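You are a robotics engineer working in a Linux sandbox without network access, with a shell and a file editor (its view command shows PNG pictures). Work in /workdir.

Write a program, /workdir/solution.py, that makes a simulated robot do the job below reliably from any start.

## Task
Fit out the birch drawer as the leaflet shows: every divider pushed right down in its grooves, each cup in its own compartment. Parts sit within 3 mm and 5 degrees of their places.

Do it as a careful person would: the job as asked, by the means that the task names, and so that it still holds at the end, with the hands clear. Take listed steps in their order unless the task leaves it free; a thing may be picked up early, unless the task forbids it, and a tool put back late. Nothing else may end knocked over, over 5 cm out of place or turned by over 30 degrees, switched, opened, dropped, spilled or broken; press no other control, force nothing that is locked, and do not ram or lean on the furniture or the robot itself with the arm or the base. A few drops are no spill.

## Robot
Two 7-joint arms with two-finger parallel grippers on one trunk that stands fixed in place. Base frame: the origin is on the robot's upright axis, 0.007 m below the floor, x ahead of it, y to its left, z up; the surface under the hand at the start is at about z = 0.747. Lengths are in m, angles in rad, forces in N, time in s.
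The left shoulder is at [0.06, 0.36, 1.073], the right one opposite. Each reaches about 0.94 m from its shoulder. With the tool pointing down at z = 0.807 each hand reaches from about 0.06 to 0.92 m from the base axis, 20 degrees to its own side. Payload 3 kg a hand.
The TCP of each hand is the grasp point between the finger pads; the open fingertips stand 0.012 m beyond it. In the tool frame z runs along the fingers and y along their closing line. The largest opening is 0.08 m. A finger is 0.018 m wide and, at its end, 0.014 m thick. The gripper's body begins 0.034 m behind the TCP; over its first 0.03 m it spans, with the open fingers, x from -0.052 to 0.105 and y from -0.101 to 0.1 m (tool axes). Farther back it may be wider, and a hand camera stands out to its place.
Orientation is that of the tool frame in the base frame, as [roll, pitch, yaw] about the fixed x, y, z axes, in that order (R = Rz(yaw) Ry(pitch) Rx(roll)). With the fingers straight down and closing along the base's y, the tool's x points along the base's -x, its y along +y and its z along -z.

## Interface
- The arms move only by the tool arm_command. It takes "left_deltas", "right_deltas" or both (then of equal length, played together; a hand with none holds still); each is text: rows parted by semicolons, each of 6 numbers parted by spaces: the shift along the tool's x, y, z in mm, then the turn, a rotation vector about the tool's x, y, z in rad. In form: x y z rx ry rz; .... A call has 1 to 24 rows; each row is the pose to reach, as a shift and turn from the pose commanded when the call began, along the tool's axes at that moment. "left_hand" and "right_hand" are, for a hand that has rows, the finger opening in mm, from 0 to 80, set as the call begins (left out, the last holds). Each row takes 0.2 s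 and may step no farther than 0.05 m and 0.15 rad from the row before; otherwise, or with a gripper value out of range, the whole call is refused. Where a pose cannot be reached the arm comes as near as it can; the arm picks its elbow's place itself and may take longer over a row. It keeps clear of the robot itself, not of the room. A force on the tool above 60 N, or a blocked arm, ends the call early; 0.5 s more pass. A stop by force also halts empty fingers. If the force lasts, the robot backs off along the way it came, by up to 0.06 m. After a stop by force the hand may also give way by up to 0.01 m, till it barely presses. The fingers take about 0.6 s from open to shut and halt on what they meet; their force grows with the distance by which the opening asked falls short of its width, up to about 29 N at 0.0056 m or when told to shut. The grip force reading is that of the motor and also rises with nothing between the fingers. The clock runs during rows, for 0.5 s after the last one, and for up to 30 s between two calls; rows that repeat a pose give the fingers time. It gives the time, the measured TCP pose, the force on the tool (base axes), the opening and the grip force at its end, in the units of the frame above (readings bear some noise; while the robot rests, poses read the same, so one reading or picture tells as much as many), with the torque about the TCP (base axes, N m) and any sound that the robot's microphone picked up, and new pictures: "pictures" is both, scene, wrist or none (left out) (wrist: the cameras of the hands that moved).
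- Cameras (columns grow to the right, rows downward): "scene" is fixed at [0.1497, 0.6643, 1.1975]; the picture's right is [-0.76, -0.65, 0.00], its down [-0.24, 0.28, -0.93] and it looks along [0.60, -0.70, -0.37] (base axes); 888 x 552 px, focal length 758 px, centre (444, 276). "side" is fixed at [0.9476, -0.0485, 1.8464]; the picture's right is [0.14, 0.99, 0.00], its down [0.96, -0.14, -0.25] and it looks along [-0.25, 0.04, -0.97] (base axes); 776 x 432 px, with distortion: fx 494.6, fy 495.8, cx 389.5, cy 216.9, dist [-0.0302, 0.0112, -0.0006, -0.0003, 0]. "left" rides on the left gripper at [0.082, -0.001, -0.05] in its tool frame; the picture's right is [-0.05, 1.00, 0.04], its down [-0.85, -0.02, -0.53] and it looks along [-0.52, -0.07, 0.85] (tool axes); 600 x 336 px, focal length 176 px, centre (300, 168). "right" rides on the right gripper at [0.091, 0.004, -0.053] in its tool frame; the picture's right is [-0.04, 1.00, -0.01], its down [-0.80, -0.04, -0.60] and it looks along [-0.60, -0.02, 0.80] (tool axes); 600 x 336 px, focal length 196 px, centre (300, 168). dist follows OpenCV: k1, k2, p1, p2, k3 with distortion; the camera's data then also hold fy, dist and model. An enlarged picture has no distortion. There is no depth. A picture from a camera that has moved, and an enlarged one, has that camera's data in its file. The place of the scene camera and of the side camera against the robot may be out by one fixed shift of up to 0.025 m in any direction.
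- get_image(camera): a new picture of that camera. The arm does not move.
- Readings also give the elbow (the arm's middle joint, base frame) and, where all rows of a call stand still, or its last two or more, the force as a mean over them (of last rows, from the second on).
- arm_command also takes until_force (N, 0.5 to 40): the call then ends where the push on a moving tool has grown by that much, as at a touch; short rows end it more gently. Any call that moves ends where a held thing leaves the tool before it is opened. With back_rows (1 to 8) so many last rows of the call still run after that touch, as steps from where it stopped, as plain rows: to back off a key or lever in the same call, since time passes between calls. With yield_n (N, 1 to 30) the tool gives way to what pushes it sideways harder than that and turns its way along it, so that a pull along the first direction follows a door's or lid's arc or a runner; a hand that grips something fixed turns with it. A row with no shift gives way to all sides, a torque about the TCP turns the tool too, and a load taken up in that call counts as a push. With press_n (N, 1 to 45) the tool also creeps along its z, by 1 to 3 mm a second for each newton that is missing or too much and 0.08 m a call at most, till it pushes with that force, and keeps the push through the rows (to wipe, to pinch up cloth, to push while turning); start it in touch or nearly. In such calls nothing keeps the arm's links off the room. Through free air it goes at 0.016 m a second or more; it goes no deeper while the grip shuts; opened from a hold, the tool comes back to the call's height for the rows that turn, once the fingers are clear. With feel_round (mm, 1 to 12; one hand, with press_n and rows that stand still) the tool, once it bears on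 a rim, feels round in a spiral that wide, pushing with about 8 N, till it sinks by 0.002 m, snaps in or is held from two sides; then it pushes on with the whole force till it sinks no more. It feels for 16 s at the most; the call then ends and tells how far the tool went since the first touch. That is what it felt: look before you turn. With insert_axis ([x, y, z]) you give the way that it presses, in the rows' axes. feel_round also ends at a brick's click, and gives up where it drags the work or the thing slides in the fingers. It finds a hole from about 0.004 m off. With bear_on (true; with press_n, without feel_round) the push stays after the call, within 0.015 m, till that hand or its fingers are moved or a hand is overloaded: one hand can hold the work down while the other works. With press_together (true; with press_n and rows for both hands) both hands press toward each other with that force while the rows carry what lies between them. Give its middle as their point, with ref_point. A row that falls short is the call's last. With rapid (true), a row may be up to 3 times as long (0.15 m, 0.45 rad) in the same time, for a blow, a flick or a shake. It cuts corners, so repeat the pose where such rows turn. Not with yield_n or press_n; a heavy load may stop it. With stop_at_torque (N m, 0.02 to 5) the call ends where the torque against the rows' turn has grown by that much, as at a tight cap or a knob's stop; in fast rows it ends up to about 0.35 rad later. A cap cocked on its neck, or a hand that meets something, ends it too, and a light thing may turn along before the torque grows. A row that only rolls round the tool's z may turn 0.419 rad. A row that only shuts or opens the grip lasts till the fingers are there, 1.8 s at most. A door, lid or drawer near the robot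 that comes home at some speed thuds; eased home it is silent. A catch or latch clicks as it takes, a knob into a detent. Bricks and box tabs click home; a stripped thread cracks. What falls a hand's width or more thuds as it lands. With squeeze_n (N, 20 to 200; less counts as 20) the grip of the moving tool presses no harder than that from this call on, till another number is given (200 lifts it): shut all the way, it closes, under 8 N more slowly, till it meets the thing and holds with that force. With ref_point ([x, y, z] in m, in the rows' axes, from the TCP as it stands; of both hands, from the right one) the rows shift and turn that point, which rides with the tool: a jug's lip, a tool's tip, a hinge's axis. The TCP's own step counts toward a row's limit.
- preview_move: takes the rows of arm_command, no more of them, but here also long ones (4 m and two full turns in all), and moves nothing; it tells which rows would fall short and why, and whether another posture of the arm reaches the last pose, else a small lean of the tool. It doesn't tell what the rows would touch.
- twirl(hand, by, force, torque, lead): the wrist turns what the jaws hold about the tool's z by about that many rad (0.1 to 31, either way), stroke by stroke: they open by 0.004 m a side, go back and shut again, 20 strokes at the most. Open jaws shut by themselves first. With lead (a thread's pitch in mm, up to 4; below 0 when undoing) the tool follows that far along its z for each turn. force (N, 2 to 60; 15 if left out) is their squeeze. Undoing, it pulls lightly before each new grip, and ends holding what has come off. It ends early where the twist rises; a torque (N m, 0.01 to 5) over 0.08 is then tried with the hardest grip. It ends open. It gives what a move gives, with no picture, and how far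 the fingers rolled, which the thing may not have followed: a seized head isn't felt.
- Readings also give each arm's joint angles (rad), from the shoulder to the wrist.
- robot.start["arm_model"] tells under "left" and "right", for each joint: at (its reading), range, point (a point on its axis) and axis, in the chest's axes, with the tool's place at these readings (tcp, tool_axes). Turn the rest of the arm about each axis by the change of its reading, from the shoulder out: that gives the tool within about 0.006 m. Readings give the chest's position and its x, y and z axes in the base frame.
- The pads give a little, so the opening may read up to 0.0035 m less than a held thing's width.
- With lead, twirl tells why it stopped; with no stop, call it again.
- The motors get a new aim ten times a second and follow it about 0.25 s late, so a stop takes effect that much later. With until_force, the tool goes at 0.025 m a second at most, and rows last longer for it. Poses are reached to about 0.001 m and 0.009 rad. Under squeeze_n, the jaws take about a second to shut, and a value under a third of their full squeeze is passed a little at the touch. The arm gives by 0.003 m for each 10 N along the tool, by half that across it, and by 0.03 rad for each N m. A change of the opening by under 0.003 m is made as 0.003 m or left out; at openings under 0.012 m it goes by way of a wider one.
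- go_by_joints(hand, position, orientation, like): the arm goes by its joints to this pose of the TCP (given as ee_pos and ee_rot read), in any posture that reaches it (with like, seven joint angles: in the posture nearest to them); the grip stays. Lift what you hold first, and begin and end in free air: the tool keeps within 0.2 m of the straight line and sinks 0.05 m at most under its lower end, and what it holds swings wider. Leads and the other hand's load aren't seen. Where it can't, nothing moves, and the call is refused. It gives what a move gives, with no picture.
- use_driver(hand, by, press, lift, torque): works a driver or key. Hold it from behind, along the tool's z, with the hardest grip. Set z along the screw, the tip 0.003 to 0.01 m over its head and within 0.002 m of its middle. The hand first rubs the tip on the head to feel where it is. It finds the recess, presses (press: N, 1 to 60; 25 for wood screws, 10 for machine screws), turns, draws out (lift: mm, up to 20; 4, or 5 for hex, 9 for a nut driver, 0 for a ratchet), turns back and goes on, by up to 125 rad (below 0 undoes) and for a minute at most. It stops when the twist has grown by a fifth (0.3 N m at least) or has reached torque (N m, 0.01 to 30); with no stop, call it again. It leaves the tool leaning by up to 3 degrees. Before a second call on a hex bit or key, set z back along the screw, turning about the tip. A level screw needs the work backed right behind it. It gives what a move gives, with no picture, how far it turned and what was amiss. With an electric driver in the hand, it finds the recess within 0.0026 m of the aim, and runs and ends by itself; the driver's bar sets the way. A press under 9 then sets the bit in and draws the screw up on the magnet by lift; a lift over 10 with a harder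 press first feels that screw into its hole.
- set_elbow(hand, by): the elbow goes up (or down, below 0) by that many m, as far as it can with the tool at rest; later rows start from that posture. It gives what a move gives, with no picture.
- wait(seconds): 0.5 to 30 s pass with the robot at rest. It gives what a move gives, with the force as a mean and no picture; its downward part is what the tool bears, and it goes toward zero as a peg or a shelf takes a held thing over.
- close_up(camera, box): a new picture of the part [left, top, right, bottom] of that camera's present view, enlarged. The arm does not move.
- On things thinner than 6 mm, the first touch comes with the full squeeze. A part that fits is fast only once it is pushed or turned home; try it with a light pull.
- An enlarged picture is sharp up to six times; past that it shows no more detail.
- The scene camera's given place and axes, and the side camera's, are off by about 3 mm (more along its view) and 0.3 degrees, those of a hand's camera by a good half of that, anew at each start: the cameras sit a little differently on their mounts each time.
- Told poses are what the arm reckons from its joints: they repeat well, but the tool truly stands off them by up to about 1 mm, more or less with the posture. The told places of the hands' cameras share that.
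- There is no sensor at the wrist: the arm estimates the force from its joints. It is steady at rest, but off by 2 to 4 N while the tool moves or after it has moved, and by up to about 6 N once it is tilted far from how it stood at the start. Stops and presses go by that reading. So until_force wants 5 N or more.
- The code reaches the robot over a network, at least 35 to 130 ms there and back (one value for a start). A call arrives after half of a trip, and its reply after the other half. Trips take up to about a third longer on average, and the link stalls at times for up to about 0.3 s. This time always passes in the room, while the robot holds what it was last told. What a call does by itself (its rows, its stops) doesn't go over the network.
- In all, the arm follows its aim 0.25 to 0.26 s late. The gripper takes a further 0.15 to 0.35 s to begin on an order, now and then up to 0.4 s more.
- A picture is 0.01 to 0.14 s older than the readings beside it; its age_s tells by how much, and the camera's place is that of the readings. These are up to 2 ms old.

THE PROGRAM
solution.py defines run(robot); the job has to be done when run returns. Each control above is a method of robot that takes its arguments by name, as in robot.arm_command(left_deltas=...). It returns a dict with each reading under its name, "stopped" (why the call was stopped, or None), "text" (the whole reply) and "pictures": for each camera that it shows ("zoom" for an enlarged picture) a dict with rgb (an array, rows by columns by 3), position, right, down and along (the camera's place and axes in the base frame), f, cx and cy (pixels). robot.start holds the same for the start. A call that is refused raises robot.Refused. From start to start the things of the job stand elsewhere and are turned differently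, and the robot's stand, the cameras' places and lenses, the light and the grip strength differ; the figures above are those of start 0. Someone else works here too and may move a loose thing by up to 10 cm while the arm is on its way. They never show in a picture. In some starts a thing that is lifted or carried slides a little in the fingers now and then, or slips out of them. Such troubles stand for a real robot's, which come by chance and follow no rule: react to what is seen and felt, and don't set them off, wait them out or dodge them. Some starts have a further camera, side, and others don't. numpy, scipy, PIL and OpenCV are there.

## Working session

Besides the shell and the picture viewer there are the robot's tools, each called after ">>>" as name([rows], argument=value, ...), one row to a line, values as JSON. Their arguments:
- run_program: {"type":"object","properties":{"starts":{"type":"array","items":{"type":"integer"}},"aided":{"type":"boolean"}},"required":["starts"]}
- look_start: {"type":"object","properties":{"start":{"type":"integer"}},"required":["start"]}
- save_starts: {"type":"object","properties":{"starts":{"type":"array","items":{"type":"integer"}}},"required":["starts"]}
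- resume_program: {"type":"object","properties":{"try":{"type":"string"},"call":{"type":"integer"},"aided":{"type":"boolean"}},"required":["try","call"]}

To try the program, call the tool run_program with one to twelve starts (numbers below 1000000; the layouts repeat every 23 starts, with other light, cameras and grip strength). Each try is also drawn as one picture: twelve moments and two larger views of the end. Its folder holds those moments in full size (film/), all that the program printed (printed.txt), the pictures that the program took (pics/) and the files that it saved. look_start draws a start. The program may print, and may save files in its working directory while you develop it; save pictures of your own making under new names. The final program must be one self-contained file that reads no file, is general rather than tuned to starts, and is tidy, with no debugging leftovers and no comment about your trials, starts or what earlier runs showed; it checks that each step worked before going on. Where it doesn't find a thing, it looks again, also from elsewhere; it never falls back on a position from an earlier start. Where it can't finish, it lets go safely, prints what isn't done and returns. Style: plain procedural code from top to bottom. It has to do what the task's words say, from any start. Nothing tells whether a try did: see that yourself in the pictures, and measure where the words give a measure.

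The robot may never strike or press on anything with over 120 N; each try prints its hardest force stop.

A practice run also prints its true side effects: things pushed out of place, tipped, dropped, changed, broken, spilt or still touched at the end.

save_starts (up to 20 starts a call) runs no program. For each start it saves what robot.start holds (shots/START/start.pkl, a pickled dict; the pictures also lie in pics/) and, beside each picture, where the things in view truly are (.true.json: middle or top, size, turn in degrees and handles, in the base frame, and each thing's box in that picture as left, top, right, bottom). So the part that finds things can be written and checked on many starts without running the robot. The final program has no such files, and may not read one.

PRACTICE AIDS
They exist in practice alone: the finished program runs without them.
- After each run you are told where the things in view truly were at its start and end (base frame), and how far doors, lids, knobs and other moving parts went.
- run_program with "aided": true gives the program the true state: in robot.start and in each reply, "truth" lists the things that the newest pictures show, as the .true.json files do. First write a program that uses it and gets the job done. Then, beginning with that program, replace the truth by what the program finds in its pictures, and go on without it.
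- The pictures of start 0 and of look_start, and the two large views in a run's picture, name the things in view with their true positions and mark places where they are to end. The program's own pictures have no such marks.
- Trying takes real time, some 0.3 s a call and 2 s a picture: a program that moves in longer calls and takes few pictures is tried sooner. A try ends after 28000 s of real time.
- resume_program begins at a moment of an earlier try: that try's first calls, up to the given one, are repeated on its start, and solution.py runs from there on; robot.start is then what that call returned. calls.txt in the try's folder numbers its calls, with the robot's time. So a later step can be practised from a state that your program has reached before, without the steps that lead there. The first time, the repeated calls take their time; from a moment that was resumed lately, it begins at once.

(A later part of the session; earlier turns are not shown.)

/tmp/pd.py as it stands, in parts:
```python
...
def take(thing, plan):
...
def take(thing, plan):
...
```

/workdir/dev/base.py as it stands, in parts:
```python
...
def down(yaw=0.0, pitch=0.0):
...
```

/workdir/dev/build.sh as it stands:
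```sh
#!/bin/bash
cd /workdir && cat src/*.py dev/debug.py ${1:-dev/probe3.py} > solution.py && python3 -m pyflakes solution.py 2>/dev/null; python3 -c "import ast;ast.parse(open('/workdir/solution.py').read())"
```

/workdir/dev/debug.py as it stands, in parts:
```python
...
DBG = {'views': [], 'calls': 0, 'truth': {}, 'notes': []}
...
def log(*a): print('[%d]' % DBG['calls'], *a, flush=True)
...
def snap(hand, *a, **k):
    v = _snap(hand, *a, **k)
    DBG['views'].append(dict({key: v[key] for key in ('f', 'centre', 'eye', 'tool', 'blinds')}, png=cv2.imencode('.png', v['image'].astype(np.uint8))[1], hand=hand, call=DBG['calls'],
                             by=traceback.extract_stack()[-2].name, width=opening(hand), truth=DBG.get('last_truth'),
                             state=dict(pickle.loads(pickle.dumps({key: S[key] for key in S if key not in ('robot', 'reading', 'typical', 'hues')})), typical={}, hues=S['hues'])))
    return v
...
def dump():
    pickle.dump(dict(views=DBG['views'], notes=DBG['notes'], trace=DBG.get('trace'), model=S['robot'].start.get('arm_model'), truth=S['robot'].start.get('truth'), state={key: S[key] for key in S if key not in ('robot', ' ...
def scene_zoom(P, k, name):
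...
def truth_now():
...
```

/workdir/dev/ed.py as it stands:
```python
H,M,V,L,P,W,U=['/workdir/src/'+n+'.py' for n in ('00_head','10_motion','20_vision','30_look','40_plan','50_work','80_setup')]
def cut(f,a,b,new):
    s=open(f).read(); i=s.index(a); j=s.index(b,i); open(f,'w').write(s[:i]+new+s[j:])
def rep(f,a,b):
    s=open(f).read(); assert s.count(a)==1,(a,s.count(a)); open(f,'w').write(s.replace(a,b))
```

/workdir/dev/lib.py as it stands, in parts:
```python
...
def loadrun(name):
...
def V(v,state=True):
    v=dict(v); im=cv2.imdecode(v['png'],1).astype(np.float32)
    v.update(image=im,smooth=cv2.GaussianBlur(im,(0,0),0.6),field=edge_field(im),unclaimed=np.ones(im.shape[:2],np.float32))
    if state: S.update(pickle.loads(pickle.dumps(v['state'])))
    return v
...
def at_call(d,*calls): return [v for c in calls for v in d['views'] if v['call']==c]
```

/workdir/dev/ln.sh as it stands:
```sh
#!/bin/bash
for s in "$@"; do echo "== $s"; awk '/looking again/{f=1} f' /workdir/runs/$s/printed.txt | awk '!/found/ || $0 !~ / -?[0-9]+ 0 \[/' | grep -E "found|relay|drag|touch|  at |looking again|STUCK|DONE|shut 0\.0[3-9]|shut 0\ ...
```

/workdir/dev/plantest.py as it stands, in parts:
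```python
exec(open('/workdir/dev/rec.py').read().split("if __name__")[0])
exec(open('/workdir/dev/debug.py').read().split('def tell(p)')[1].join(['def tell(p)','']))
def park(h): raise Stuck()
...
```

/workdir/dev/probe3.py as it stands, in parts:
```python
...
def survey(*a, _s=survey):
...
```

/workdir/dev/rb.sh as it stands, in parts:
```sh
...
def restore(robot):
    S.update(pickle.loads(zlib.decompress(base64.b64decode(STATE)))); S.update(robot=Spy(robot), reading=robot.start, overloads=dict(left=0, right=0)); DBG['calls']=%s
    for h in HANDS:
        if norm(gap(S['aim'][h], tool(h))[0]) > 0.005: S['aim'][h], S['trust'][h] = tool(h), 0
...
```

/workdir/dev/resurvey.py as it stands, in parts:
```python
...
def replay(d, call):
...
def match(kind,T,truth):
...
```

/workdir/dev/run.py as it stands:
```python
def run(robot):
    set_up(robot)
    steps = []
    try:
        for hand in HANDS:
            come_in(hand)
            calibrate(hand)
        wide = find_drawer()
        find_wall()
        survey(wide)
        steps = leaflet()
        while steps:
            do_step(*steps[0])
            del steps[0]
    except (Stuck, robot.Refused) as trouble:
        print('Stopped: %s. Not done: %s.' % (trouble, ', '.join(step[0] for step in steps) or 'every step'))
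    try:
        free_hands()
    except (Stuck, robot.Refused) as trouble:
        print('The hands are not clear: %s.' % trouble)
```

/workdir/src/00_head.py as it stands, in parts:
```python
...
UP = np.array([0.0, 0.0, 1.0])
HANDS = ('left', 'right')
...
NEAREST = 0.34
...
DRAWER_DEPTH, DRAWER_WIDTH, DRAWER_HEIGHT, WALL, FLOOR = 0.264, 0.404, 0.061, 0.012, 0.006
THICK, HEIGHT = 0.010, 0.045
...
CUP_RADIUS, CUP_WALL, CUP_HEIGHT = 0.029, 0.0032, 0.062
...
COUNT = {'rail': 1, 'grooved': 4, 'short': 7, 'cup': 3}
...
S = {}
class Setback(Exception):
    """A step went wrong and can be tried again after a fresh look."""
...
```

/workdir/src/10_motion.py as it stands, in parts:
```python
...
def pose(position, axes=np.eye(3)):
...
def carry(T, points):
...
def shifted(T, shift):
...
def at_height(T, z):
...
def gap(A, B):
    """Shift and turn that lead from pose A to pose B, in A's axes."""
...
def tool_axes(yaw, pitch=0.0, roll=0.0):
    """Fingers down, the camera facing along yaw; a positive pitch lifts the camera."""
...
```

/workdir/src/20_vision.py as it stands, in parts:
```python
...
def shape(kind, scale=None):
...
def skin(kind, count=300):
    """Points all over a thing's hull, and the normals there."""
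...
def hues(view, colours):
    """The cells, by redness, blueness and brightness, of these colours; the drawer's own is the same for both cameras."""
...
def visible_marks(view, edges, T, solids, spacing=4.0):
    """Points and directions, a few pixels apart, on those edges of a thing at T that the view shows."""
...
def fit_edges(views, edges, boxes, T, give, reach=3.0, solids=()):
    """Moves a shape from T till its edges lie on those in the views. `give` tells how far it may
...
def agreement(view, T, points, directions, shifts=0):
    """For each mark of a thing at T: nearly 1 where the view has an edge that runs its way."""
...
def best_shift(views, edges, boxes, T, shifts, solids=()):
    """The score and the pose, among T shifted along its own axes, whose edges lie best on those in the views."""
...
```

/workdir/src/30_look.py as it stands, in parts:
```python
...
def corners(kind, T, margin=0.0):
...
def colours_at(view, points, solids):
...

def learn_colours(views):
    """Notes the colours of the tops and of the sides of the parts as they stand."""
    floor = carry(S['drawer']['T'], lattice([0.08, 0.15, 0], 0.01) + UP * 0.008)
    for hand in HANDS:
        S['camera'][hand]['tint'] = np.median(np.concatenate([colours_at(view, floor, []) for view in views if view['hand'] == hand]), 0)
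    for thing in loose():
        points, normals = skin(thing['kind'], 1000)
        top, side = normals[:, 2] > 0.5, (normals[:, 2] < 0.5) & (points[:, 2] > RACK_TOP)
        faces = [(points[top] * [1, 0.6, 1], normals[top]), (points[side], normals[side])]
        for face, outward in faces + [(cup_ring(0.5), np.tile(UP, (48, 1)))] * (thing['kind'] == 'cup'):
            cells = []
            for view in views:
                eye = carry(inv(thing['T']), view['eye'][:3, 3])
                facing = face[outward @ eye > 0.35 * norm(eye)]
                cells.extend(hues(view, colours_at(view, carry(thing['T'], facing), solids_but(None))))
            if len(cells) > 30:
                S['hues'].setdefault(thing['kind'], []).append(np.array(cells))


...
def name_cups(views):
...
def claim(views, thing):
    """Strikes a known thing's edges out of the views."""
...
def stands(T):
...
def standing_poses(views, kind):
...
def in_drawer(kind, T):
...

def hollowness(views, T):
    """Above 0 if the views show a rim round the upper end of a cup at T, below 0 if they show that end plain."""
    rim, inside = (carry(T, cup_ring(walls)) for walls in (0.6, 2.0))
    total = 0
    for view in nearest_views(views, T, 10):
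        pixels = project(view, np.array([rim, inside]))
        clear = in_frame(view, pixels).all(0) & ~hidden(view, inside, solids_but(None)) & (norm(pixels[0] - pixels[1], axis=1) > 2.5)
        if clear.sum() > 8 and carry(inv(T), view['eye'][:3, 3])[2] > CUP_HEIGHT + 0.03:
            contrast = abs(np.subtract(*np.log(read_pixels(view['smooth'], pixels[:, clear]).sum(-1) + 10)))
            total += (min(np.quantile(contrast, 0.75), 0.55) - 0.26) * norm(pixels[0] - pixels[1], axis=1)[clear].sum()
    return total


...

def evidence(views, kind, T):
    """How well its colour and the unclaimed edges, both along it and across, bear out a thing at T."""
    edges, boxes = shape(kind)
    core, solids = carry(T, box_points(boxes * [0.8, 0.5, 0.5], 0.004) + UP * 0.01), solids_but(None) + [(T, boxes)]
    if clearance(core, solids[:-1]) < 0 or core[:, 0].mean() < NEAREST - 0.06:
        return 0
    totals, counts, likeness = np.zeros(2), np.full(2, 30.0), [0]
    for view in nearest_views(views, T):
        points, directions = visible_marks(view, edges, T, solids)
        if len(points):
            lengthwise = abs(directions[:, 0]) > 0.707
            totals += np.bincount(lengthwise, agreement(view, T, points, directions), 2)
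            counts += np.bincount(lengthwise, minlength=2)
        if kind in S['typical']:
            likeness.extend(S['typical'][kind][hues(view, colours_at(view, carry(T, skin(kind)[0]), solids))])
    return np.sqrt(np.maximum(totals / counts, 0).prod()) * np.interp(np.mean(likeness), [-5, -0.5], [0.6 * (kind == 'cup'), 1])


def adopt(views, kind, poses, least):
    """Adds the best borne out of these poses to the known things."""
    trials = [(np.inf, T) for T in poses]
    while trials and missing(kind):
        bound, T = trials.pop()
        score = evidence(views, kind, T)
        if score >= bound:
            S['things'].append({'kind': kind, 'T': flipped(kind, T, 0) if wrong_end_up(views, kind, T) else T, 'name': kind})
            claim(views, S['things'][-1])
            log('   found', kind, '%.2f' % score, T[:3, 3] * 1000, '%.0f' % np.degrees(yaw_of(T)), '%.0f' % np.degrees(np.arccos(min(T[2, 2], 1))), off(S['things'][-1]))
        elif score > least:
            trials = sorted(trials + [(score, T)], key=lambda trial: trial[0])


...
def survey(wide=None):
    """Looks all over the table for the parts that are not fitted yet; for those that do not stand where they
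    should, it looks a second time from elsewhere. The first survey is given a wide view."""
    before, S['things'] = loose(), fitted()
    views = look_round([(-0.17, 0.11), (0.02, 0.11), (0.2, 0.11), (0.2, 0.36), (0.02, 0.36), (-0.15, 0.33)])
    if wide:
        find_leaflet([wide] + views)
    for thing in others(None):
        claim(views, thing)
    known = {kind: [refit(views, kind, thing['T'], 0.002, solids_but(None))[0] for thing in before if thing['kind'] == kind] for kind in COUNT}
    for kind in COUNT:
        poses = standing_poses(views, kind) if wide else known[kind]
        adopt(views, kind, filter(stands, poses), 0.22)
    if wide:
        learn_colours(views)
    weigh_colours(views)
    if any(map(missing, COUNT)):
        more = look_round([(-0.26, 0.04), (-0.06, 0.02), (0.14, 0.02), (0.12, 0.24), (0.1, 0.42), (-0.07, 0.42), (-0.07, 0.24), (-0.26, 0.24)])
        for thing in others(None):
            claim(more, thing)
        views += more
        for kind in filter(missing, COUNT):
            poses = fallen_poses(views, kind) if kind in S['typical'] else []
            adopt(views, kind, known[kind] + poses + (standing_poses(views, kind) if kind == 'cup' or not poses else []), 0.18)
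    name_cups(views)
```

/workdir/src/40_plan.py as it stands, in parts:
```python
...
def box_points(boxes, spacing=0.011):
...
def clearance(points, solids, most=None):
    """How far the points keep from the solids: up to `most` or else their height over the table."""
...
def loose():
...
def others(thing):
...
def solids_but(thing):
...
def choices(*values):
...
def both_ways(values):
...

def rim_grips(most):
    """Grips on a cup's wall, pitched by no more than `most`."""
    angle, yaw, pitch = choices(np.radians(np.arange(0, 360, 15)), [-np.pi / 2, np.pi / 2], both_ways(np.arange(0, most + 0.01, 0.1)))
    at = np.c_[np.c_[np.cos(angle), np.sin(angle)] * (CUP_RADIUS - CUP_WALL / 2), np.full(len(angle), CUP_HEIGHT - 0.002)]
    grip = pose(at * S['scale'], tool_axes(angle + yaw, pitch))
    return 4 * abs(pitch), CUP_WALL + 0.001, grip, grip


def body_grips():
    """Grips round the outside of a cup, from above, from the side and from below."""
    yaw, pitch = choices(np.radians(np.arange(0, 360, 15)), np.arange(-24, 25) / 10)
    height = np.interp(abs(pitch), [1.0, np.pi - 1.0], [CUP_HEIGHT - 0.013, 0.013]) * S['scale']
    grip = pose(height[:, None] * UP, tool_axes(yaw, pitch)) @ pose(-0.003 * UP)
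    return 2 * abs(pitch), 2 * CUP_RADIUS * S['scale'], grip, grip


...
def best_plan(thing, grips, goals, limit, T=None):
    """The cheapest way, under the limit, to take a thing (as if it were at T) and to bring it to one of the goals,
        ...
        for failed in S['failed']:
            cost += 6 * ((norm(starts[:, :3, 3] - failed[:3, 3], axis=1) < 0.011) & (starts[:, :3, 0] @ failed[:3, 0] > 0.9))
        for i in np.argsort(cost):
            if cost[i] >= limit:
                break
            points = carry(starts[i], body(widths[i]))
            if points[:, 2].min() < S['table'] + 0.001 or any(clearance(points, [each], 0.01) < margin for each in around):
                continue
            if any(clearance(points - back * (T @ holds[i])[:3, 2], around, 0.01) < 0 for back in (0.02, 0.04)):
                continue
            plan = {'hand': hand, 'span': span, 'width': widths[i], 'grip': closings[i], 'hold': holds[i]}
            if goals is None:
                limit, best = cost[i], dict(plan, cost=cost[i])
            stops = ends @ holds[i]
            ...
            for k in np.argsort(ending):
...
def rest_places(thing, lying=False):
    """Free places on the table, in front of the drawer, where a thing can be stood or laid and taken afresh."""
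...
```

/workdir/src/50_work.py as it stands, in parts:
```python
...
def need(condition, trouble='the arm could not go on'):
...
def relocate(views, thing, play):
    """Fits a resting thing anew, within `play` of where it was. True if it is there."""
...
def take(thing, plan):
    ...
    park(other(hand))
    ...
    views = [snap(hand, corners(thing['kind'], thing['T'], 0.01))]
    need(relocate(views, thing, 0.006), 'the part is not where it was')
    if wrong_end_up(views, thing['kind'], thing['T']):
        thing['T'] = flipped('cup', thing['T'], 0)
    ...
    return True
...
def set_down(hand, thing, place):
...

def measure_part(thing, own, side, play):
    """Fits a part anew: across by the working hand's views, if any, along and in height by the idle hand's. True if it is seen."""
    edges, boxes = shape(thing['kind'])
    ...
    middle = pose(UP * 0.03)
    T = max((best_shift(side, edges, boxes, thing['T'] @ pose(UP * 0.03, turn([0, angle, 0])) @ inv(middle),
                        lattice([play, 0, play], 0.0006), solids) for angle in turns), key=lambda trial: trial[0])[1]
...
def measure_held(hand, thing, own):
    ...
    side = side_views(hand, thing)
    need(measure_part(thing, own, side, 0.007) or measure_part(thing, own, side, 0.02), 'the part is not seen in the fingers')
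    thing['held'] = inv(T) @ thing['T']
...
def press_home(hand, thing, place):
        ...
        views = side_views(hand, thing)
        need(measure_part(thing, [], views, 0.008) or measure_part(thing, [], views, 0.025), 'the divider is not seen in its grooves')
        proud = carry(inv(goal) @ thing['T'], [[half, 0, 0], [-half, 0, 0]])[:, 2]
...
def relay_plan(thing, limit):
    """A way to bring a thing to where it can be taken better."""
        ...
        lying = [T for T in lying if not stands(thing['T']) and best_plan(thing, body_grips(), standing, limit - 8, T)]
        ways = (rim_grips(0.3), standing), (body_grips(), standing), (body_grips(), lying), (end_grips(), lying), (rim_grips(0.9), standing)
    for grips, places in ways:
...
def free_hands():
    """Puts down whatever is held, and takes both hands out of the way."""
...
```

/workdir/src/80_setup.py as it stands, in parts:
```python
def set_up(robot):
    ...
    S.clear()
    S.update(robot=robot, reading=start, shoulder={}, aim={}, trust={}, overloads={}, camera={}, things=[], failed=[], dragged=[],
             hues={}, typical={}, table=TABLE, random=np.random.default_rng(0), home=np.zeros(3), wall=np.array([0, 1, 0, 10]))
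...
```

View /workdir/dev/a.png

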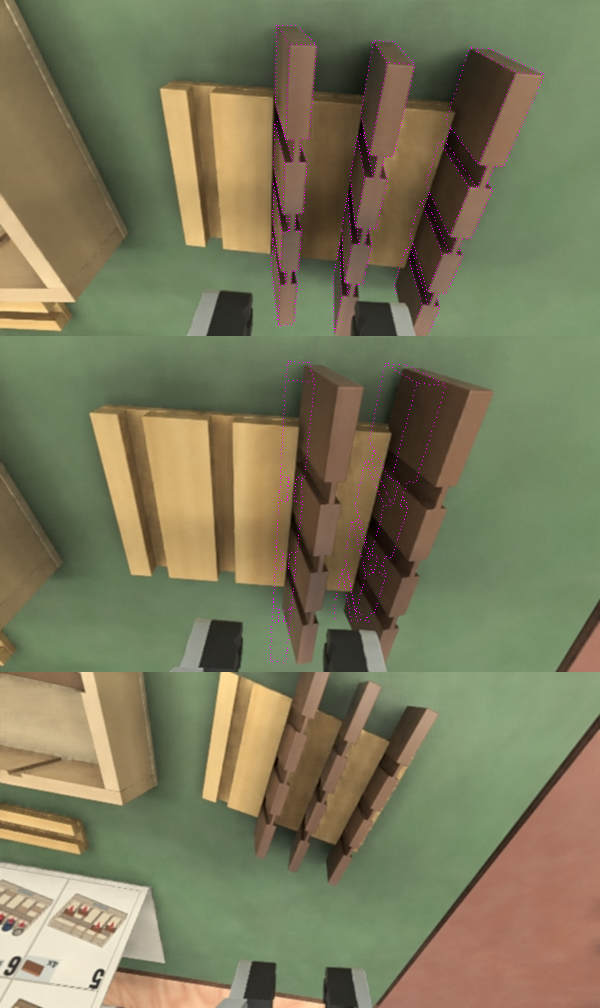

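```bash
cd /workdir; cat dev/resurvey.py dev/why.py dev/cases.py dev/ft.py dev/ft.sh; ls dev/cache | head -50
```

```text
# resurvey.py RUN[:CALL] ... : replays the surveys after the drops
exec(open('/workdir/dev/cases.py').read())
LOG=[]
def log(*a): LOG.append(a)
def replay(d, call):
    _,vs,after=survey_after(d,0); V(after); S['hues']={}; learn_colours([V(v,False) for v in vs[:13]]); keep=S['hues'],S['camera']
    before,vs,_=survey_after(d,call); V(before); things=loose(); V(vs[0]); S['hues'],S['camera']=keep; S['typical']={}; S['random']=np.random.default_rng(0); S.setdefault('dragged',[])
    n=15-len(fitted()); S['things']+=things; it=iter(vs); seen=[]
    for t in S['things']: t.pop('held',None)
    def look_down(targets):
        out=[V(next(it),False) for _ in targets]; seen.extend(out); LOG.append(('look',)); return out
    globals()['look_down']=look_down; LOG.clear()
    survey()
    return seen,truth_of(vs)
def match(kind,T,truth):
    c=[t for t in truth if t['kind']==kind]
    if not c: return None,99
    t=min(c,key=lambda t:norm(centre(kind,T)-t['centre'])); return t,norm(centre(kind,T)-t['centre'])*1000
if __name__=='__main__':
  for a in sys.argv[1:]:
    run,*c=a.split(':'); d=loadrun(run)
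    for call,kind in [(int(x),'') for x in c] or drops(run):
        t0=time.time(); views,truth=replay(d,call); out=[]; it=iter(loose()); stage=0; low=1
        for a in LOG:
            stage+=a[0]=='look'
            if a[0]=='   hollow' and (stage>1 or a[2]>a[1]): out.append('hollow %.0f %.0f'%a[1:])
            if a[0]=='   found':
                th=next(it); t,e=match(th['kind'],th['T'],truth)
                if stage>1 or e>4: out.append('%s%s ev %s err %.1f tilt %s/%s'%(th['kind'],'' if stage>1 else '(1)',a[2],e,a[5],t and t['tilt']))
                else: low=min(low,float(a[2]))
        print(run,call,kind,out,'low',low,'missing',[k for k in COUNT if missing(k)],'%.0fs'%(time.time()-t0),flush=True)
        pickle.dump(dict(S),open('/workdir/dev/found_%s_%d.pkl'%(run,call),'wb'))
__name__='x'
exec(open('/workdir/dev/resurvey.py').read())
ims=[]
_fp=fallen_poses
def fallen_poses(views,kind):
    global last; last=sorted([(evidence(views,kind,T),T) for T in _fp(views,kind)],key=lambda x:-x[0]); return [T for _,T in last]
def standing_poses(*a): return []
for a in sys.argv[1:]:
    run,call,kind=a.split(':'); d=loadrun(run); views,truth=replay(d,int(call))
    t=max([t for t in truth if t['kind']==kind],key=lambda t:min([norm(centre(kind,x['T'])-t['centre']) for x in S['things'] if x['kind']==kind and x['T'][2,2]>.99]+[9]))
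    print(a,t['centre'],t['yaw'],t['tilt'])
    for e,T in last[:5]: print('   ',((centre(kind,T)-t['centre'])*1000).round(),'tilt %.0f'%np.degrees(np.arccos(T[2,2])),'ev %.2f'%e)
    for v in nearest_views(views,pose(t['centre']),4):
        ims+=[draw(v,[(*shape(kind),last[0][1])],1),cv2.resize(np.dstack([(v['stray colour']*127+128).astype(np.uint8)]*3),v['image'].shape[1::-1])]
mont([cv2.resize(i,None,fx=0.62,fy=0.62,interpolation=cv2.INTER_AREA) for i in ims],'/workdir/dev/a.png',4)
# the surveys that followed a drop: (run, first views+things, later views, state, truth)
exec(open('/workdir/dev/lib.py').read())
import re
KIND = {'long drawer rail': 'rail', 'grooved divider': 'grooved', 'short divider': 'short'}
def off(t): return ''
def centre(kind,T): return carry(T,[0,0,(CUP_HEIGHT if kind=='cup' else HEIGHT)/2*S['scale']])
def drops(run):
    return [(int(a),b) for a,b in re.findall(r'\[(\d+)\] DROP (\w+)',open('/workdir/runs/%s/printed.txt'%run).read())]
def survey_after(d,call):
    vs=d['views']; i=[k for k,v in enumerate(vs) if v['call']>call and v['by']=='look_down'][0]; j=i
    while j<len(vs) and vs[j]['by']=='look_down' and j-i<30: j+=1
    return vs[i-1],vs[i:j],vs[min(j,len(vs)-1)]
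def truth_of(vs):
    tr={(t['name'],)+tuple(np.round(t['centre'],2)):dict(t,kind=KIND.get(t['name'],'cup')) for v in vs for t in v['truth'] or [] if t['name'] in KIND or 'organizer cup' in t['name']}
    return list(tr.values())
# ft.py 'settings' PART/OF [glob] : fallen search on the cached cases
args=sys.argv[1:] if 'sys' in dir() else __import__('sys').argv[1:]
__name__='x'
exec(open('/workdir/dev/resurvey.py').read())
def depth_map(view,solids): return view['d0'] if len(solids)>1 else view['d0']+view['known']
def load(f):
    c=pickle.load(open(f,'rb')); S.clear(); S.update(c['S']); views=[]
    for r in c['views']:
        v=V(r,False); v['d0']=r['depth']; v['unclaimed']=r['unclaimed'].astype(np.float32); v['field']*=v['unclaimed'][...,None]; views.append(v)
    return views,c['kind'],c['truth']
exec(args[0]); a,b=map(int,args[1].split('/'))
for f in sorted(glob.glob('/workdir/dev/cache/*%s*.pkl'%(args[2] if args[2:] else '')))[a::b]:
    views,kind,truth=load(f); weigh_colours(views[:13]); S['random']=np.random.default_rng(1); t0=time.time(); poses=fallen_poses(views,kind)
    res=[]
    for T in poses:
        t,e=match(kind,T,truth); tilt=np.degrees(np.arccos(abs(T[2,2])))-min(t['tilt'],180-t['tilt']); res.append((evidence(views,kind,T),e,tilt))
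    good=[r for r in res if r[1]<4 and abs(r[2])<6]
    print(f.split('start')[1][:-4].ljust(8),kind.ljust(8),'ev %.2f err %5.1f tilt %3.0f'%max(res),'good %2d'%len(good),'near %.2f'%max([r[0] for r in res if r not in good and r[1]<30]+[0]),'far %.2f'%max([r[0] for r in res if r[1]>30]+[0]),'%.0fs'%(time.time()-t0),flush=True)
#!/bin/bash
export OMP_NUM_THREADS=1 OPENBLAS_NUM_THREADS=1; cd /workdir
python3 dev/ft.py "$1" 0/2 $2 > /tmp/o1 2>&1 & python3 dev/ft.py "$1" 1/2 $2 > /tmp/o2 2>&1; wait; cat /tmp/o1 /tmp/o2 | sort
042_start138_182.pkl
042_start138_43.pkl
042_start138_552.pkl
042_start139_226.pkl
042_start139_59.pkl
042_start139_646.pkl
042_start140_431.pkl
042_start140_44.pkl
042_start141_83.pkl
042_start142_200.pkl
042_start142_50.pkl
042_start142_527.pkl
042_start142_978.pkl
042_start149_466.pkl
042_start149_57.pkl
042_start149_842.pkl
043_start140_399.pkl
043_start140_44.pkl
044_start162_234.pkl
044_start162_59.pkl
044_start163_249.pkl
044_start163_44.pkl
044_start168_173.pkl
044_start168_44.pkl
044_start170_166.pkl
044_start170_43.pkl
044_start171_43.pkl
044_start172_376.pkl
044_start172_57.pkl
```

```bash
cd /workdir; cat > /tmp/e.py <<'E'
exec(open('/workdir/dev/ed.py').read())
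rep(P,"""around, 0.01) < 0 for back in (0.02, 0.04)):""","""around, 0.01) < margin / 2 for back in (0.006, 0.012, 0.024, 0.04)):""")
cut(P,"def rim_grips(most):","def body_grips",'''def rim_grips(most_pitch, most_roll=0.0):
    """Grips on a cup's wall, with the tool leaning by no more than that along the wall and across it."""
    pitches, rolls = (both_ways(np.arange(0, most + 0.01, 0.1)) for most in (most_pitch, most_roll))
    angle, yaw, pitch, roll = choices(np.radians(np.arange(0, 360, 15)), [-np.pi / 2, np.pi / 2], pitches, rolls)
    at = np.c_[np.c_[np.cos(angle), np.sin(angle)] * (CUP_RADIUS - CUP_WALL / 2), np.full(len(angle), CUP_HEIGHT - 0.002)] * S['scale']
    return 4 * abs(pitch) + 12 * abs(roll), CUP_WALL + 0.001, *(pose(at, tool_axes(angle + yaw, pitch, lean)) for lean in (roll, 0))


''')
rep(W,"(rim_grips(0.9), standing)","(rim_grips(0.9, 0.9), standing)")
rep(W,'''def measure_part(thing, own, side, play):
    """Fits a part anew: across by the working hand's views, if any, along and in height by the idle hand's. True if it is seen."""''',
'''def measure_part(thing, guess, own, side, play):
    """Fits a part near the guess: across by the working hand's views, if any, along and in height by the idle hand's. True if it is seen."""''')
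rep(W,"best_shift(side, edges, boxes, thing['T'] @ pose(UP * 0.03","best_shift(side, edges, boxes, guess @ pose(UP * 0.03")
rep(W,"""need(measure_part(thing, own, side, 0.007) or measure_part(thing, own, side, 0.02), 'the part""","""need(any(measure_part(thing, thing['T'], own, side, play) for play in (0.007, 0.02)), 'the part""")
rep(W,"""        need(measure_part(thing, [], views, 0.008) or measure_part(thing, [], views, 0.025), 'the divider""",
"""        guesses = [(thing['T'], 0.008)] + [(shifted(goal, UP * z), 0.012) for z in (0.008, 0.02, 0.032)]
        need(any(measure_part(thing, guess, [], views, play) for guess, play in guesses), 'the divider""")
E
python3 /tmp/e.py; cat > /tmp/a.py <<'E'
exec(open('/workdir/dev/lib.py').read())
def tell(p): return p and '%s cost %.1f span %.0f %s pitch %.2f roll %.2f' % (p['hand'], p['cost'], p['span'] * 1000, (p['grip'][:3, 3] * 1000).round(), np.arcsin(np.clip(p['hold'][1 if 0.03 < p['span'] < 0.05 else 2, 0], -1, 1)), norm(gap(p['grip'], p['hold'])[1]))
d=loadrun('055_start262'); V(at_call(d,934)[0]); S['failed']=[]
cup=loose()[0]
for y in (-0.39,-0.5):
  for x in (0.92,0.94,0.955,0.965,0.975,0.985,0.99):
    cup['T'][:2,3]=x,y; t0=time.time(); print(x,y,tell(relay_plan(cup,14)),'%.1f'%(time.time()-t0))
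print(S['leaflet']['T'][:3,3], S['wall'])
E
python3 /tmp/a.py; python3 dev/why.py 055_start262:448:short
```

```text
0.92 -0.39 right cost 1.8 span 4 [-7. 28. 62.] pitch -0.30 roll 0.00 0.1
0.94 -0.39 right cost 1.8 span 60 [-1.  0. 54.] pitch -0.50 roll 0.00 0.1
0.955 -0.39 right cost 2.2 span 60 [-2.  0. 53.] pitch -0.70 roll 0.00 0.1
0.965 -0.39 right cost 4.0 span 4 [-14. -25.  62.] pitch 0.80 roll 0.00 0.1
0.975 -0.39 right cost 8.9 span 4 [-20. -20.  62.] pitch 0.80 roll 0.30 0.1
0.985 -0.39 right cost 11.7 span 4 [-28.   0.  62.] pitch -0.00 roll 0.70 0.1
0.99 -0.39 None 0.1
0.92 -0.5 right cost 1.6 span 60 [-1.  0. 54.] pitch -0.50 roll 0.00 0.1
0.94 -0.5 right cost 2.2 span 60 [-2.  1. 53.] pitch 0.70 roll 0.00 0.1
0.955 -0.5 right cost 4.0 span 4 [-14. -25.  62.] pitch 0.80 roll 0.00 0.1
0.965 -0.5 right cost 8.8 span 4 [-20. -20.  62.] pitch 0.90 roll 0.20 0.1
0.975 -0.5 right cost 12.1 span 4 [-28.   0.  62.] pitch -0.10 roll 0.70 0.1
0.985 -0.5 None 0.1
0.99 -0.5 None 0.1
[ 0.9483 -0.027   0.751 ] [0.0175 0.9998 0.     0.6663]
055_start262:448:short [0.667, 0.024, 0.795] -90.0 6
    [193. -13. -21.] tilt 41 ev 0.31
    [211.   0. -13.] tilt 66 ev 0.30
    [212. -22. -12.] tilt 64 ev 0.29
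    [ -44. -355.  -38.] tilt 90 ev 0.29
    [220.  -0. -24.] tilt 43 ev 0.29
```

View /workdir/dev/a.png

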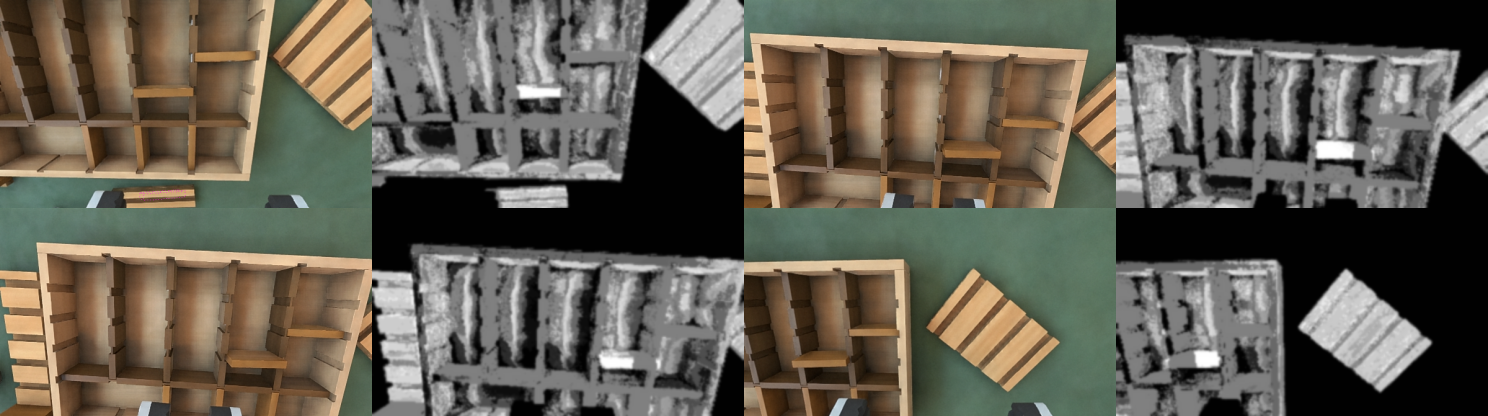

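```bash
cd /workdir; cat > /tmp/e.py <<'E'
exec(open('/workdir/dev/ed.py').read())
cut(L,"def evidence(views","def adopt(",'''def edge_support(views, kind, T, solids):
    """How well the unclaimed edges, both along it and across, bear out a thing at T."""
    totals, counts = np.zeros(2), np.full(2, 30.0)
    for view in nearest_views(views, T):
        points, directions = visible_marks(view, shape(kind)[0], T, solids + [(T, shape(kind)[1])])
        if len(points):
            lengthwise = abs(directions[:, 0]) > 0.707
            totals += np.bincount(lengthwise, agreement(view, T, points, directions), 2)
            counts += np.bincount(lengthwise, minlength=2)
    return np.sqrt(np.maximum(totals / counts, 0).prod())


def evidence(views, kind, T):
    """How well colour and edges bear out a thing at T. Edges that were there from the start, such as the racks', count for less."""
    boxes, solids, likeness = shape(kind)[1], solids_but(None), [0]
    core = carry(T, box_points(boxes * [0.8, 0.5, 0.5], 0.004) + UP * 0.01)
    if clearance(core, solids) < 0 or core[:, 0].mean() < NEAREST - 0.06:
        return 0
    for view in nearest_views(views, T) if kind in S['typical'] else []:
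        likeness.extend(S['typical'][kind][hues(view, colours_at(view, carry(T, skin(kind)[0]), solids + [(T, boxes)]))])
    support = edge_support(views, kind, T, solids) - max(edge_support(S['first views'], kind, T, S['first solids']) - 0.05, 0) * 0.6
    return support * np.interp(np.mean(likeness), [-5, -0.5], [0.6 * (kind == 'cup'), 1])


''')
rep(L,'''def hollowness(views, T):''','''def sunken_poses(views, thing):
    """Poses of a part, last known over the drawer, that may have slid straight down."""
    kind, T, give = thing['kind'], thing['T'], [0.001, 0.001, 0.004, 0.01, 0.05, 0.01, 0]
    heights = S['table'] + FLOOR * S['scale'] + np.arange(0, HEIGHT * in_drawer(kind, T), 0.004)
    return [fit_edges(nearest_views(views, T), *shape(kind), at_height(T, z), give, solids=solids_but(None))[0] for z in heights]


def hollowness(views, T):''')
rep(L,'''        learn_colours(views)
    weigh''','''        learn_colours(views)
        S['first views'], S['first solids'] = views[:] * (not any(map(missing, COUNT))), solids_but(None)
    weigh''')
rep(L,'''            adopt(views, kind, known[kind] + poses + (standing_poses(views, kind) if kind == 'cup' or not poses else []), 0.18)
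    name_cups(views)
''','''            poses += standing_poses(views, kind) if kind == 'cup' or not poses else []
            poses += [T for thing in before if thing['kind'] == kind for T in sunken_poses(views, thing)]
            adopt(views, kind, known[kind] + poses, 0.18)
    name_cups(views)
    if wide:
        S['first views'], S['first solids'] = views, solids_but(None)
''')
rep(L,'''        S['first views'], S['first solids'] = views[:] * (not any(map(missing, COUNT))), solids_but(None)
''','')
rep(U,"""    for hand in HANDS:
        picture""","""    S['first views'], S['first solids'] = [], []
    for hand in HANDS:
        picture""")
D='/workdir/dev/debug.py'
rep(D,"('robot', 'reading', 'typical', 'hues')","('robot', 'reading', 'typical', 'hues', 'first views')")
rep(D,"if key not in ('robot', 'reading')}","if key not in ('robot', 'reading', 'first views')}")
R='/workdir/dev/resurvey.py'
rep(R,"learn_colours([V(v,False) for v in vs[:13]]); keep=S['hues'],S['camera']","first=[V(v,False) for v in vs[:13]]; learn_colours(first); keep=S['hues'],S['camera']; [claim(first,t) for t in others(None)]; fs=solids_but(None)")
rep(R,"S.setdefault('dragged',[])","S.setdefault('dragged',[]); S['first views'],S['first solids']=first,fs")
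rep('/workdir/dev/lib.py',"    if state: S.update(pickle.loads(pickle.dumps(v['state'])))","    if state: S.update(pickle.loads(pickle.dumps(v['state']))); S.setdefault('first views',[]); S.setdefault('first solids',[])")
rep('/workdir/dev/rb.sh',"DBG['calls']=%s","DBG['calls']=%s; S['first views'] = []; S['first solids'] = []")
E
python3 /tmp/e.py; cat > dev/bg.py <<'E'
__name__='x'
exec(open('/workdir/dev/resurvey.py').read())
_ad=adopt
def adopt(views,kind,poses,least):
    poses=list(poses)
    if least<0.2:
        rows=[]
        for T in poses:
            e=evidence(views,kind,T); fv=S['first views']; S['first views']=[]; e0=evidence(views,kind,T); S['first views']=fv
            rows.append((e,e0,T))
        R.append((kind,rows))
    _ad(views,kind,poses,least)
for a in sys.argv[1:]:
    run,call=a.split(':'); d=loadrun(run); R=[]; views,truth=replay(d,int(call))
    for kind,rows in R:
        near=[r[:2] for r in rows if match(kind,r[2],truth)[1]<4]+[(0,0)]; far=[r[:2] for r in rows if match(kind,r[2],truth)[1]>30]+[(0,0)]
        print(a,kind,'true %.2f (was %.2f)'%tuple(np.max(near,0)),'far %.2f (was %.2f)'%tuple(np.max(far,0)),flush=True)
E
export OMP_NUM_THREADS=1 OPENBLAS_NUM_THREADS=1
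(timeout 560 python3 dev/bg.py 055_start262:448 055_start262:524 055_start264:540 055_start264:617 055_start253:554 > /tmp/o1 2>&1 &  timeout 560 python3 dev/bg.py 055_start253:62 055_start259:69 055_start261:199 050_start218:242 050_start230:445 > /tmp/o2 2>&1; wait); cat /tmp/o1 /tmp/o2
```

```text
055_start262:448 short true 0.29 (was 0.29) far 0.31 (was 0.31)
055_start262:524 short true 0.00 (was 0.00) far 0.27 (was 0.30)
055_start264:540 short true 0.58 (was 0.58) far 0.00 (was 0.00)
055_start264:617 short true 0.52 (was 0.52) far 0.00 (was 0.00)
055_start253:554 short true 0.37 (was 0.37) far 0.00 (was 0.00)
055_start253:62 rail true 0.32 (was 0.32) far 0.25 (was 0.25)
050_start218:242 short true 0.45 (was 0.45) far 0.14 (was 0.14)
050_start218:242 cup true 0.62 (was 0.62) far 0.08 (was 0.09)
050_start230:445 short true 0.43 (was 0.43) far 0.08 (was 0.08)
050_start230:445 cup true 0.41 (was 0.41) far 0.30 (was 0.30)
```

```bash
cd /workdir; pgrep -af python | head; grep -n "first views" src/*.py; sed -n '/^def survey/,$p' src/30_look.py; cat /tmp/o1 /tmp/o2
```

```text
src/30_look.py:388:    support = edge_support(views, kind, T, solids) - max(edge_support(S['first views'], kind, T, S['first solids']) - 0.05, 0) * 0.6
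src/30_look.py:468:        S['first views'], S['first solids'] = views, solids_but(None)
src/80_setup.py:9:    S['first views'], S['first solids'] = [], []
def survey(wide=None):
    """Looks all over the table for the parts that are not fitted yet; for those that do not stand where they
    should, it looks a second time from elsewhere. The first survey is given a wide view."""
    before, S['things'] = loose(), fitted()
    views = look_round([(-0.17, 0.11), (0.02, 0.11), (0.2, 0.11), (0.2, 0.36), (0.02, 0.36), (-0.15, 0.33)])
    if wide:
        find_leaflet([wide] + views)
    for thing in others(None):
        claim(views, thing)
    known = {kind: [refit(views, kind, thing['T'], 0.002, solids_but(None))[0] for thing in before if thing['kind'] == kind] for kind in COUNT}
    for kind in COUNT:
        poses = standing_poses(views, kind) if wide else known[kind]
        adopt(views, kind, filter(stands, poses), 0.22)
    if wide:
        learn_colours(views)
    weigh_colours(views)
    if any(map(missing, COUNT)):
        more = look_round([(-0.26, 0.04), (-0.06, 0.02), (0.14, 0.02), (0.12, 0.24), (0.1, 0.42), (-0.07, 0.42), (-0.07, 0.24), (-0.26, 0.24)])
        for thing in others(None):
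            claim(more, thing)
        views += more
        for kind in filter(missing, COUNT):
            poses = fallen_poses(views, kind) if kind in S['typical'] else []
            poses += standing_poses(views, kind) if kind == 'cup' or not poses else []
            poses += [T for thing in before if thing['kind'] == kind for T in sunken_poses(views, thing)]
            adopt(views, kind, known[kind] + poses, 0.18)
    name_cups(views)
    if wide:
        S['first views'], S['first solids'] = views, solids_but(None)
055_start262:448 short true 0.29 (was 0.29) far 0.31 (was 0.31)
055_start262:524 short true 0.00 (was 0.00) far 0.27 (was 0.30)
055_start264:540 short true 0.58 (was 0.58) far 0.00 (was 0.00)
055_start264:617 short true 0.52 (was 0.52) far 0.00 (was 0.00)
055_start253:554 short true 0.37 (was 0.37) far 0.00 (was 0.00)
055_start253:62 rail true 0.32 (was 0.32) far 0.25 (was 0.25)
050_start218:242 short true 0.45 (was 0.45) far 0.14 (was 0.14)
050_start218:242 cup true 0.62 (was 0.62) far 0.08 (was 0.09)
050_start230:445 short true 0.43 (was 0.43) far 0.08 (was 0.08)
050_start230:445 cup true 0.41 (was 0.41) far 0.30 (was 0.30)
```

```bash
cd /workdir; cat > /tmp/e.py <<'E'
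exec(open('/workdir/dev/ed.py').read())
old=open('/workdir/old/src_054/30_look.py').read()
ev=old[old.index("def evidence(views"):old.index("def adopt(")]
cut(L,"def edge_support(","def adopt(",ev)
rep(L,"""    return np.sqrt(np.maximum(totals / counts, 0).prod()) * np.interp""","""    belief = 0.75 ** sum(norm(spot - core.mean(0)) < 0.06 and not stands(T) for spot in S['empty'])
    return belief * np.sqrt(np.maximum(totals / counts, 0).prod()) * np.interp""")
rep(L,"""    if wide:
        S['first views'], S['first solids'] = views, solids_but(None)
""","")
rep(U,"""    S['first views'], S['first solids'] = [], []
""","")
rep(U,"failed=[], dragged=[],","failed=[], empty=[], dragged=[],")
rep(W,"""    need(relocate(views, thing, 0.006), 'the part is not where it was')
""","""    if not relocate(views, thing, 0.006):
        S['empty'].append(corners(thing['kind'], thing['T']).mean(0))
        raise Setback('the part is not where it was')
""")
R='/workdir/dev/resurvey.py'
rep(R,"; [claim(first,t) for t in others(None)]; fs=solids_but(None)","")
rep(R,"; S['first views'],S['first solids']=first,fs","")
rep('/workdir/dev/lib.py',"S.setdefault('first views',[]); S.setdefault('first solids',[])","S.setdefault('empty',[])")
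rep('/workdir/dev/rb.sh',"S['first views'] = []; S['first solids'] = []","S['empty'] = []")
E
python3 /tmp/e.py; dev/build.sh; for s in 253 259 264; do echo == $s; W=120 dev/ln.sh 055_start$s | grep -v 'found cup' | head -30; done
```

```text
== 253
== 055_start253
rail: the arm could not go on
[130] found rail 0.32 [704.03 21. 778.17] -87 8 [-0.03 -2. ]
[130] rail relay left cost 0.3 span 9 [-0. 0. 31.73] pitch -0.00 roll 0.00
rail: the arm could not go on
[217] found rail 0.29 [514.72 6.19 747.01] -89 1 [-0.72 0.81]
[394] short relay right cost 1.0 span 9 [ 0. 0. 36.73] pitch -0.00 roll 0.00
[438] short relay right cost 1.0 span 9 [ 0. 0. 36.73] pitch -0.00 roll 0.00
cross divider: the arm could not go on
[622] found short 0.37 [ 699.21 -220.7 747.05] 80 1 [-0.21 1.7 ]
[715] white cup relay right cost 0.0 span 4 [ 0. 25.41 55.63] pitch -0.00 roll 0.00
[720] shut 0.0037 53.4
[731] shut 0.004 53.3
[744] blue cup relay right cost 2.1 span 54 [-1.87 0.5 47.73] pitch 0.70 roll 0.00
[750] at [ 0.31 -0.19 -0.02 0.75 -2. -1.38] [0.9, -0.2, 1.3]
[751] shut 0.0527 52.8
[765] shut 0.004 53.6
[784] shut 0.0037 53.4
[798] DONE
== 259
== 055_start259
rail: the arm could not go on
[137] found rail 0.47 [415.65 1.75 749.07] 90 90 [21.35 0.25]
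[137] rail relay None
[137] drag left [-0.07 0.04 0. ] 0.0 270 0.0 0
[140] touch [-0.01 0.05 -1.7 0.59 -0. -0.42]
[142] dragged [-0.51 -0.33 -1.6 0.59 -2. -1.41] [3.6, -1.7, 5.3]
[208] found rail 0.47 [391.74 36.53 748.73] -89 89 [-22.74 -0.53]
[208] rail relay right cost 0.1 span 45 [-58.36 8.53 22.64] pitch -0.00 roll 0.00
[213] at [ 0.35 -0.39 0.12 0.14 0.11 -1.45] [-1.4, -2.7, 4.2]
[214] shut 0.0444 65.1
[572] white cup relay right cost 0.0 span 4 [ 0. 27.57 60.37] pitch -0.00 roll 0.00
[577] shut 0.0041 65.3
[590] shut 0.0041 65.1
[609] shut 0.0041 64.3
[621] red cup relay right cost 1.7 span 4 [-7.14 26.63 60.37] pitch -0.30 roll 0.00
[626] shut 0.0043 65.1
[637] shut 0.0039 64.8
[654] shut 0.0041 64.4
[671] shut 0.0041 64.7
[688] shut 0.0041 65.2
[705] shut 0.0041 65.3
[722] shut 0.0041 65.1
[739] shut 0.0041 64.9
[754] DONE
== 264
== 055_start264
cross divider: the arm could not go on
[608] found short 0.58 [ 758.33 -276.82 769.64] 85 91 [-1.33 11.82]
[608] short relay right cost 2.4 span 48 [-23.43 9.46 23.96] pitch 0.50 roll 0.10
[613] at [ 0.21 -0.15 -1.22 -2. -3.33 0.97] [-1.7, -2.6, 4.6]
[614] shut 0.0472 42.3
cross divider: the arm could not go on
[684] found short 0.52 [ 774.66 -370.25 752.6 ] 130 90 [18.34 15.25]
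[684] short relay right cost 5.4 span 78 [ 0. 15.83 13.96] pitch -1.57 roll 0.00
[688] at [-0.71 -0.31 -0.52 -3.73 -2.04 0.82] [-1.2, -1.3, 2.9]
[689] shut 0.0768 42.0
[695] short relay right cost 0.1 span 48 [23.43 12.15 23.96] pitch 0.70 roll 0.00
[700] at [ 0.5 -0.05 0.23 -4.86 -2. 3.89] [0.3, 1.2, 1.6]
[701] shut 0.0468 42.1
[775] white cup relay right cost 0.4 span 4 [-28.19 7.55 63.9 ] pitch -0.00 roll 0.00
[779] shut 0.0044 41.8
[792] shut 0.004 42.3
[805] blue cup relay right cost 0.0 span 4 [ 0. 29.18 63.9 ] pitch -0.00 roll 0.00
[811] shut 0.0044 42.5
[824] shut 0.0042 42.7
[841] shut 0.0042 42.0
[858] shut 0.004 41.9
[875] shut 0.0042 41.7
[890] DONE
```

```bash
cd /workdir; cat > dev/farcup.py <<'E'

_leaflet0 = leaflet
def leaflet():
    if not DBG.get('far'):
        DBG['far'] = 1
        cup = max((t for t in loose() if t['kind'] == 'cup'), key=lambda t: t['T'][0, 3])
        costs, span, closings, hs = rim_grips(0.9, 0.9)
        least = [0.28, 0.5, 0.68][int(S['robot'].start['pictures']['left']['rgb'].sum()) % 3]
        starts = cup['T'] @ closings
        keep = (norm((closings - hs)[:, :3, 1], axis=1) > least) & (starts[:, 0, 2] > 0.6) & (starts[:, 0, 3] < cup['T'][0, 3] - 0.015)
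        plan = best_plan(cup, (costs[keep], span, closings[keep], hs[keep]), rest_places(cup)[-3:], 30)
        log('FAR', plan and tell(plan))
        try:
            if plan and take(cup, plan): set_down(plan['hand'], cup, plan['goal']); log('FAR OK', truth_now())
        except Setback as e:
            log('FAR FAILED', e, truth_now()); free_hands(); survey()
    return _leaflet0()
E
(cat dev/lanedrop.py dev/farcup.py dev/probe3.py; echo "DROPS, NSTEPS, SURVEYS = [5,7,9], 10, 12") > /tmp/pd.py; dev/build.sh /tmp/pd.py
```

```text
(no output)
```

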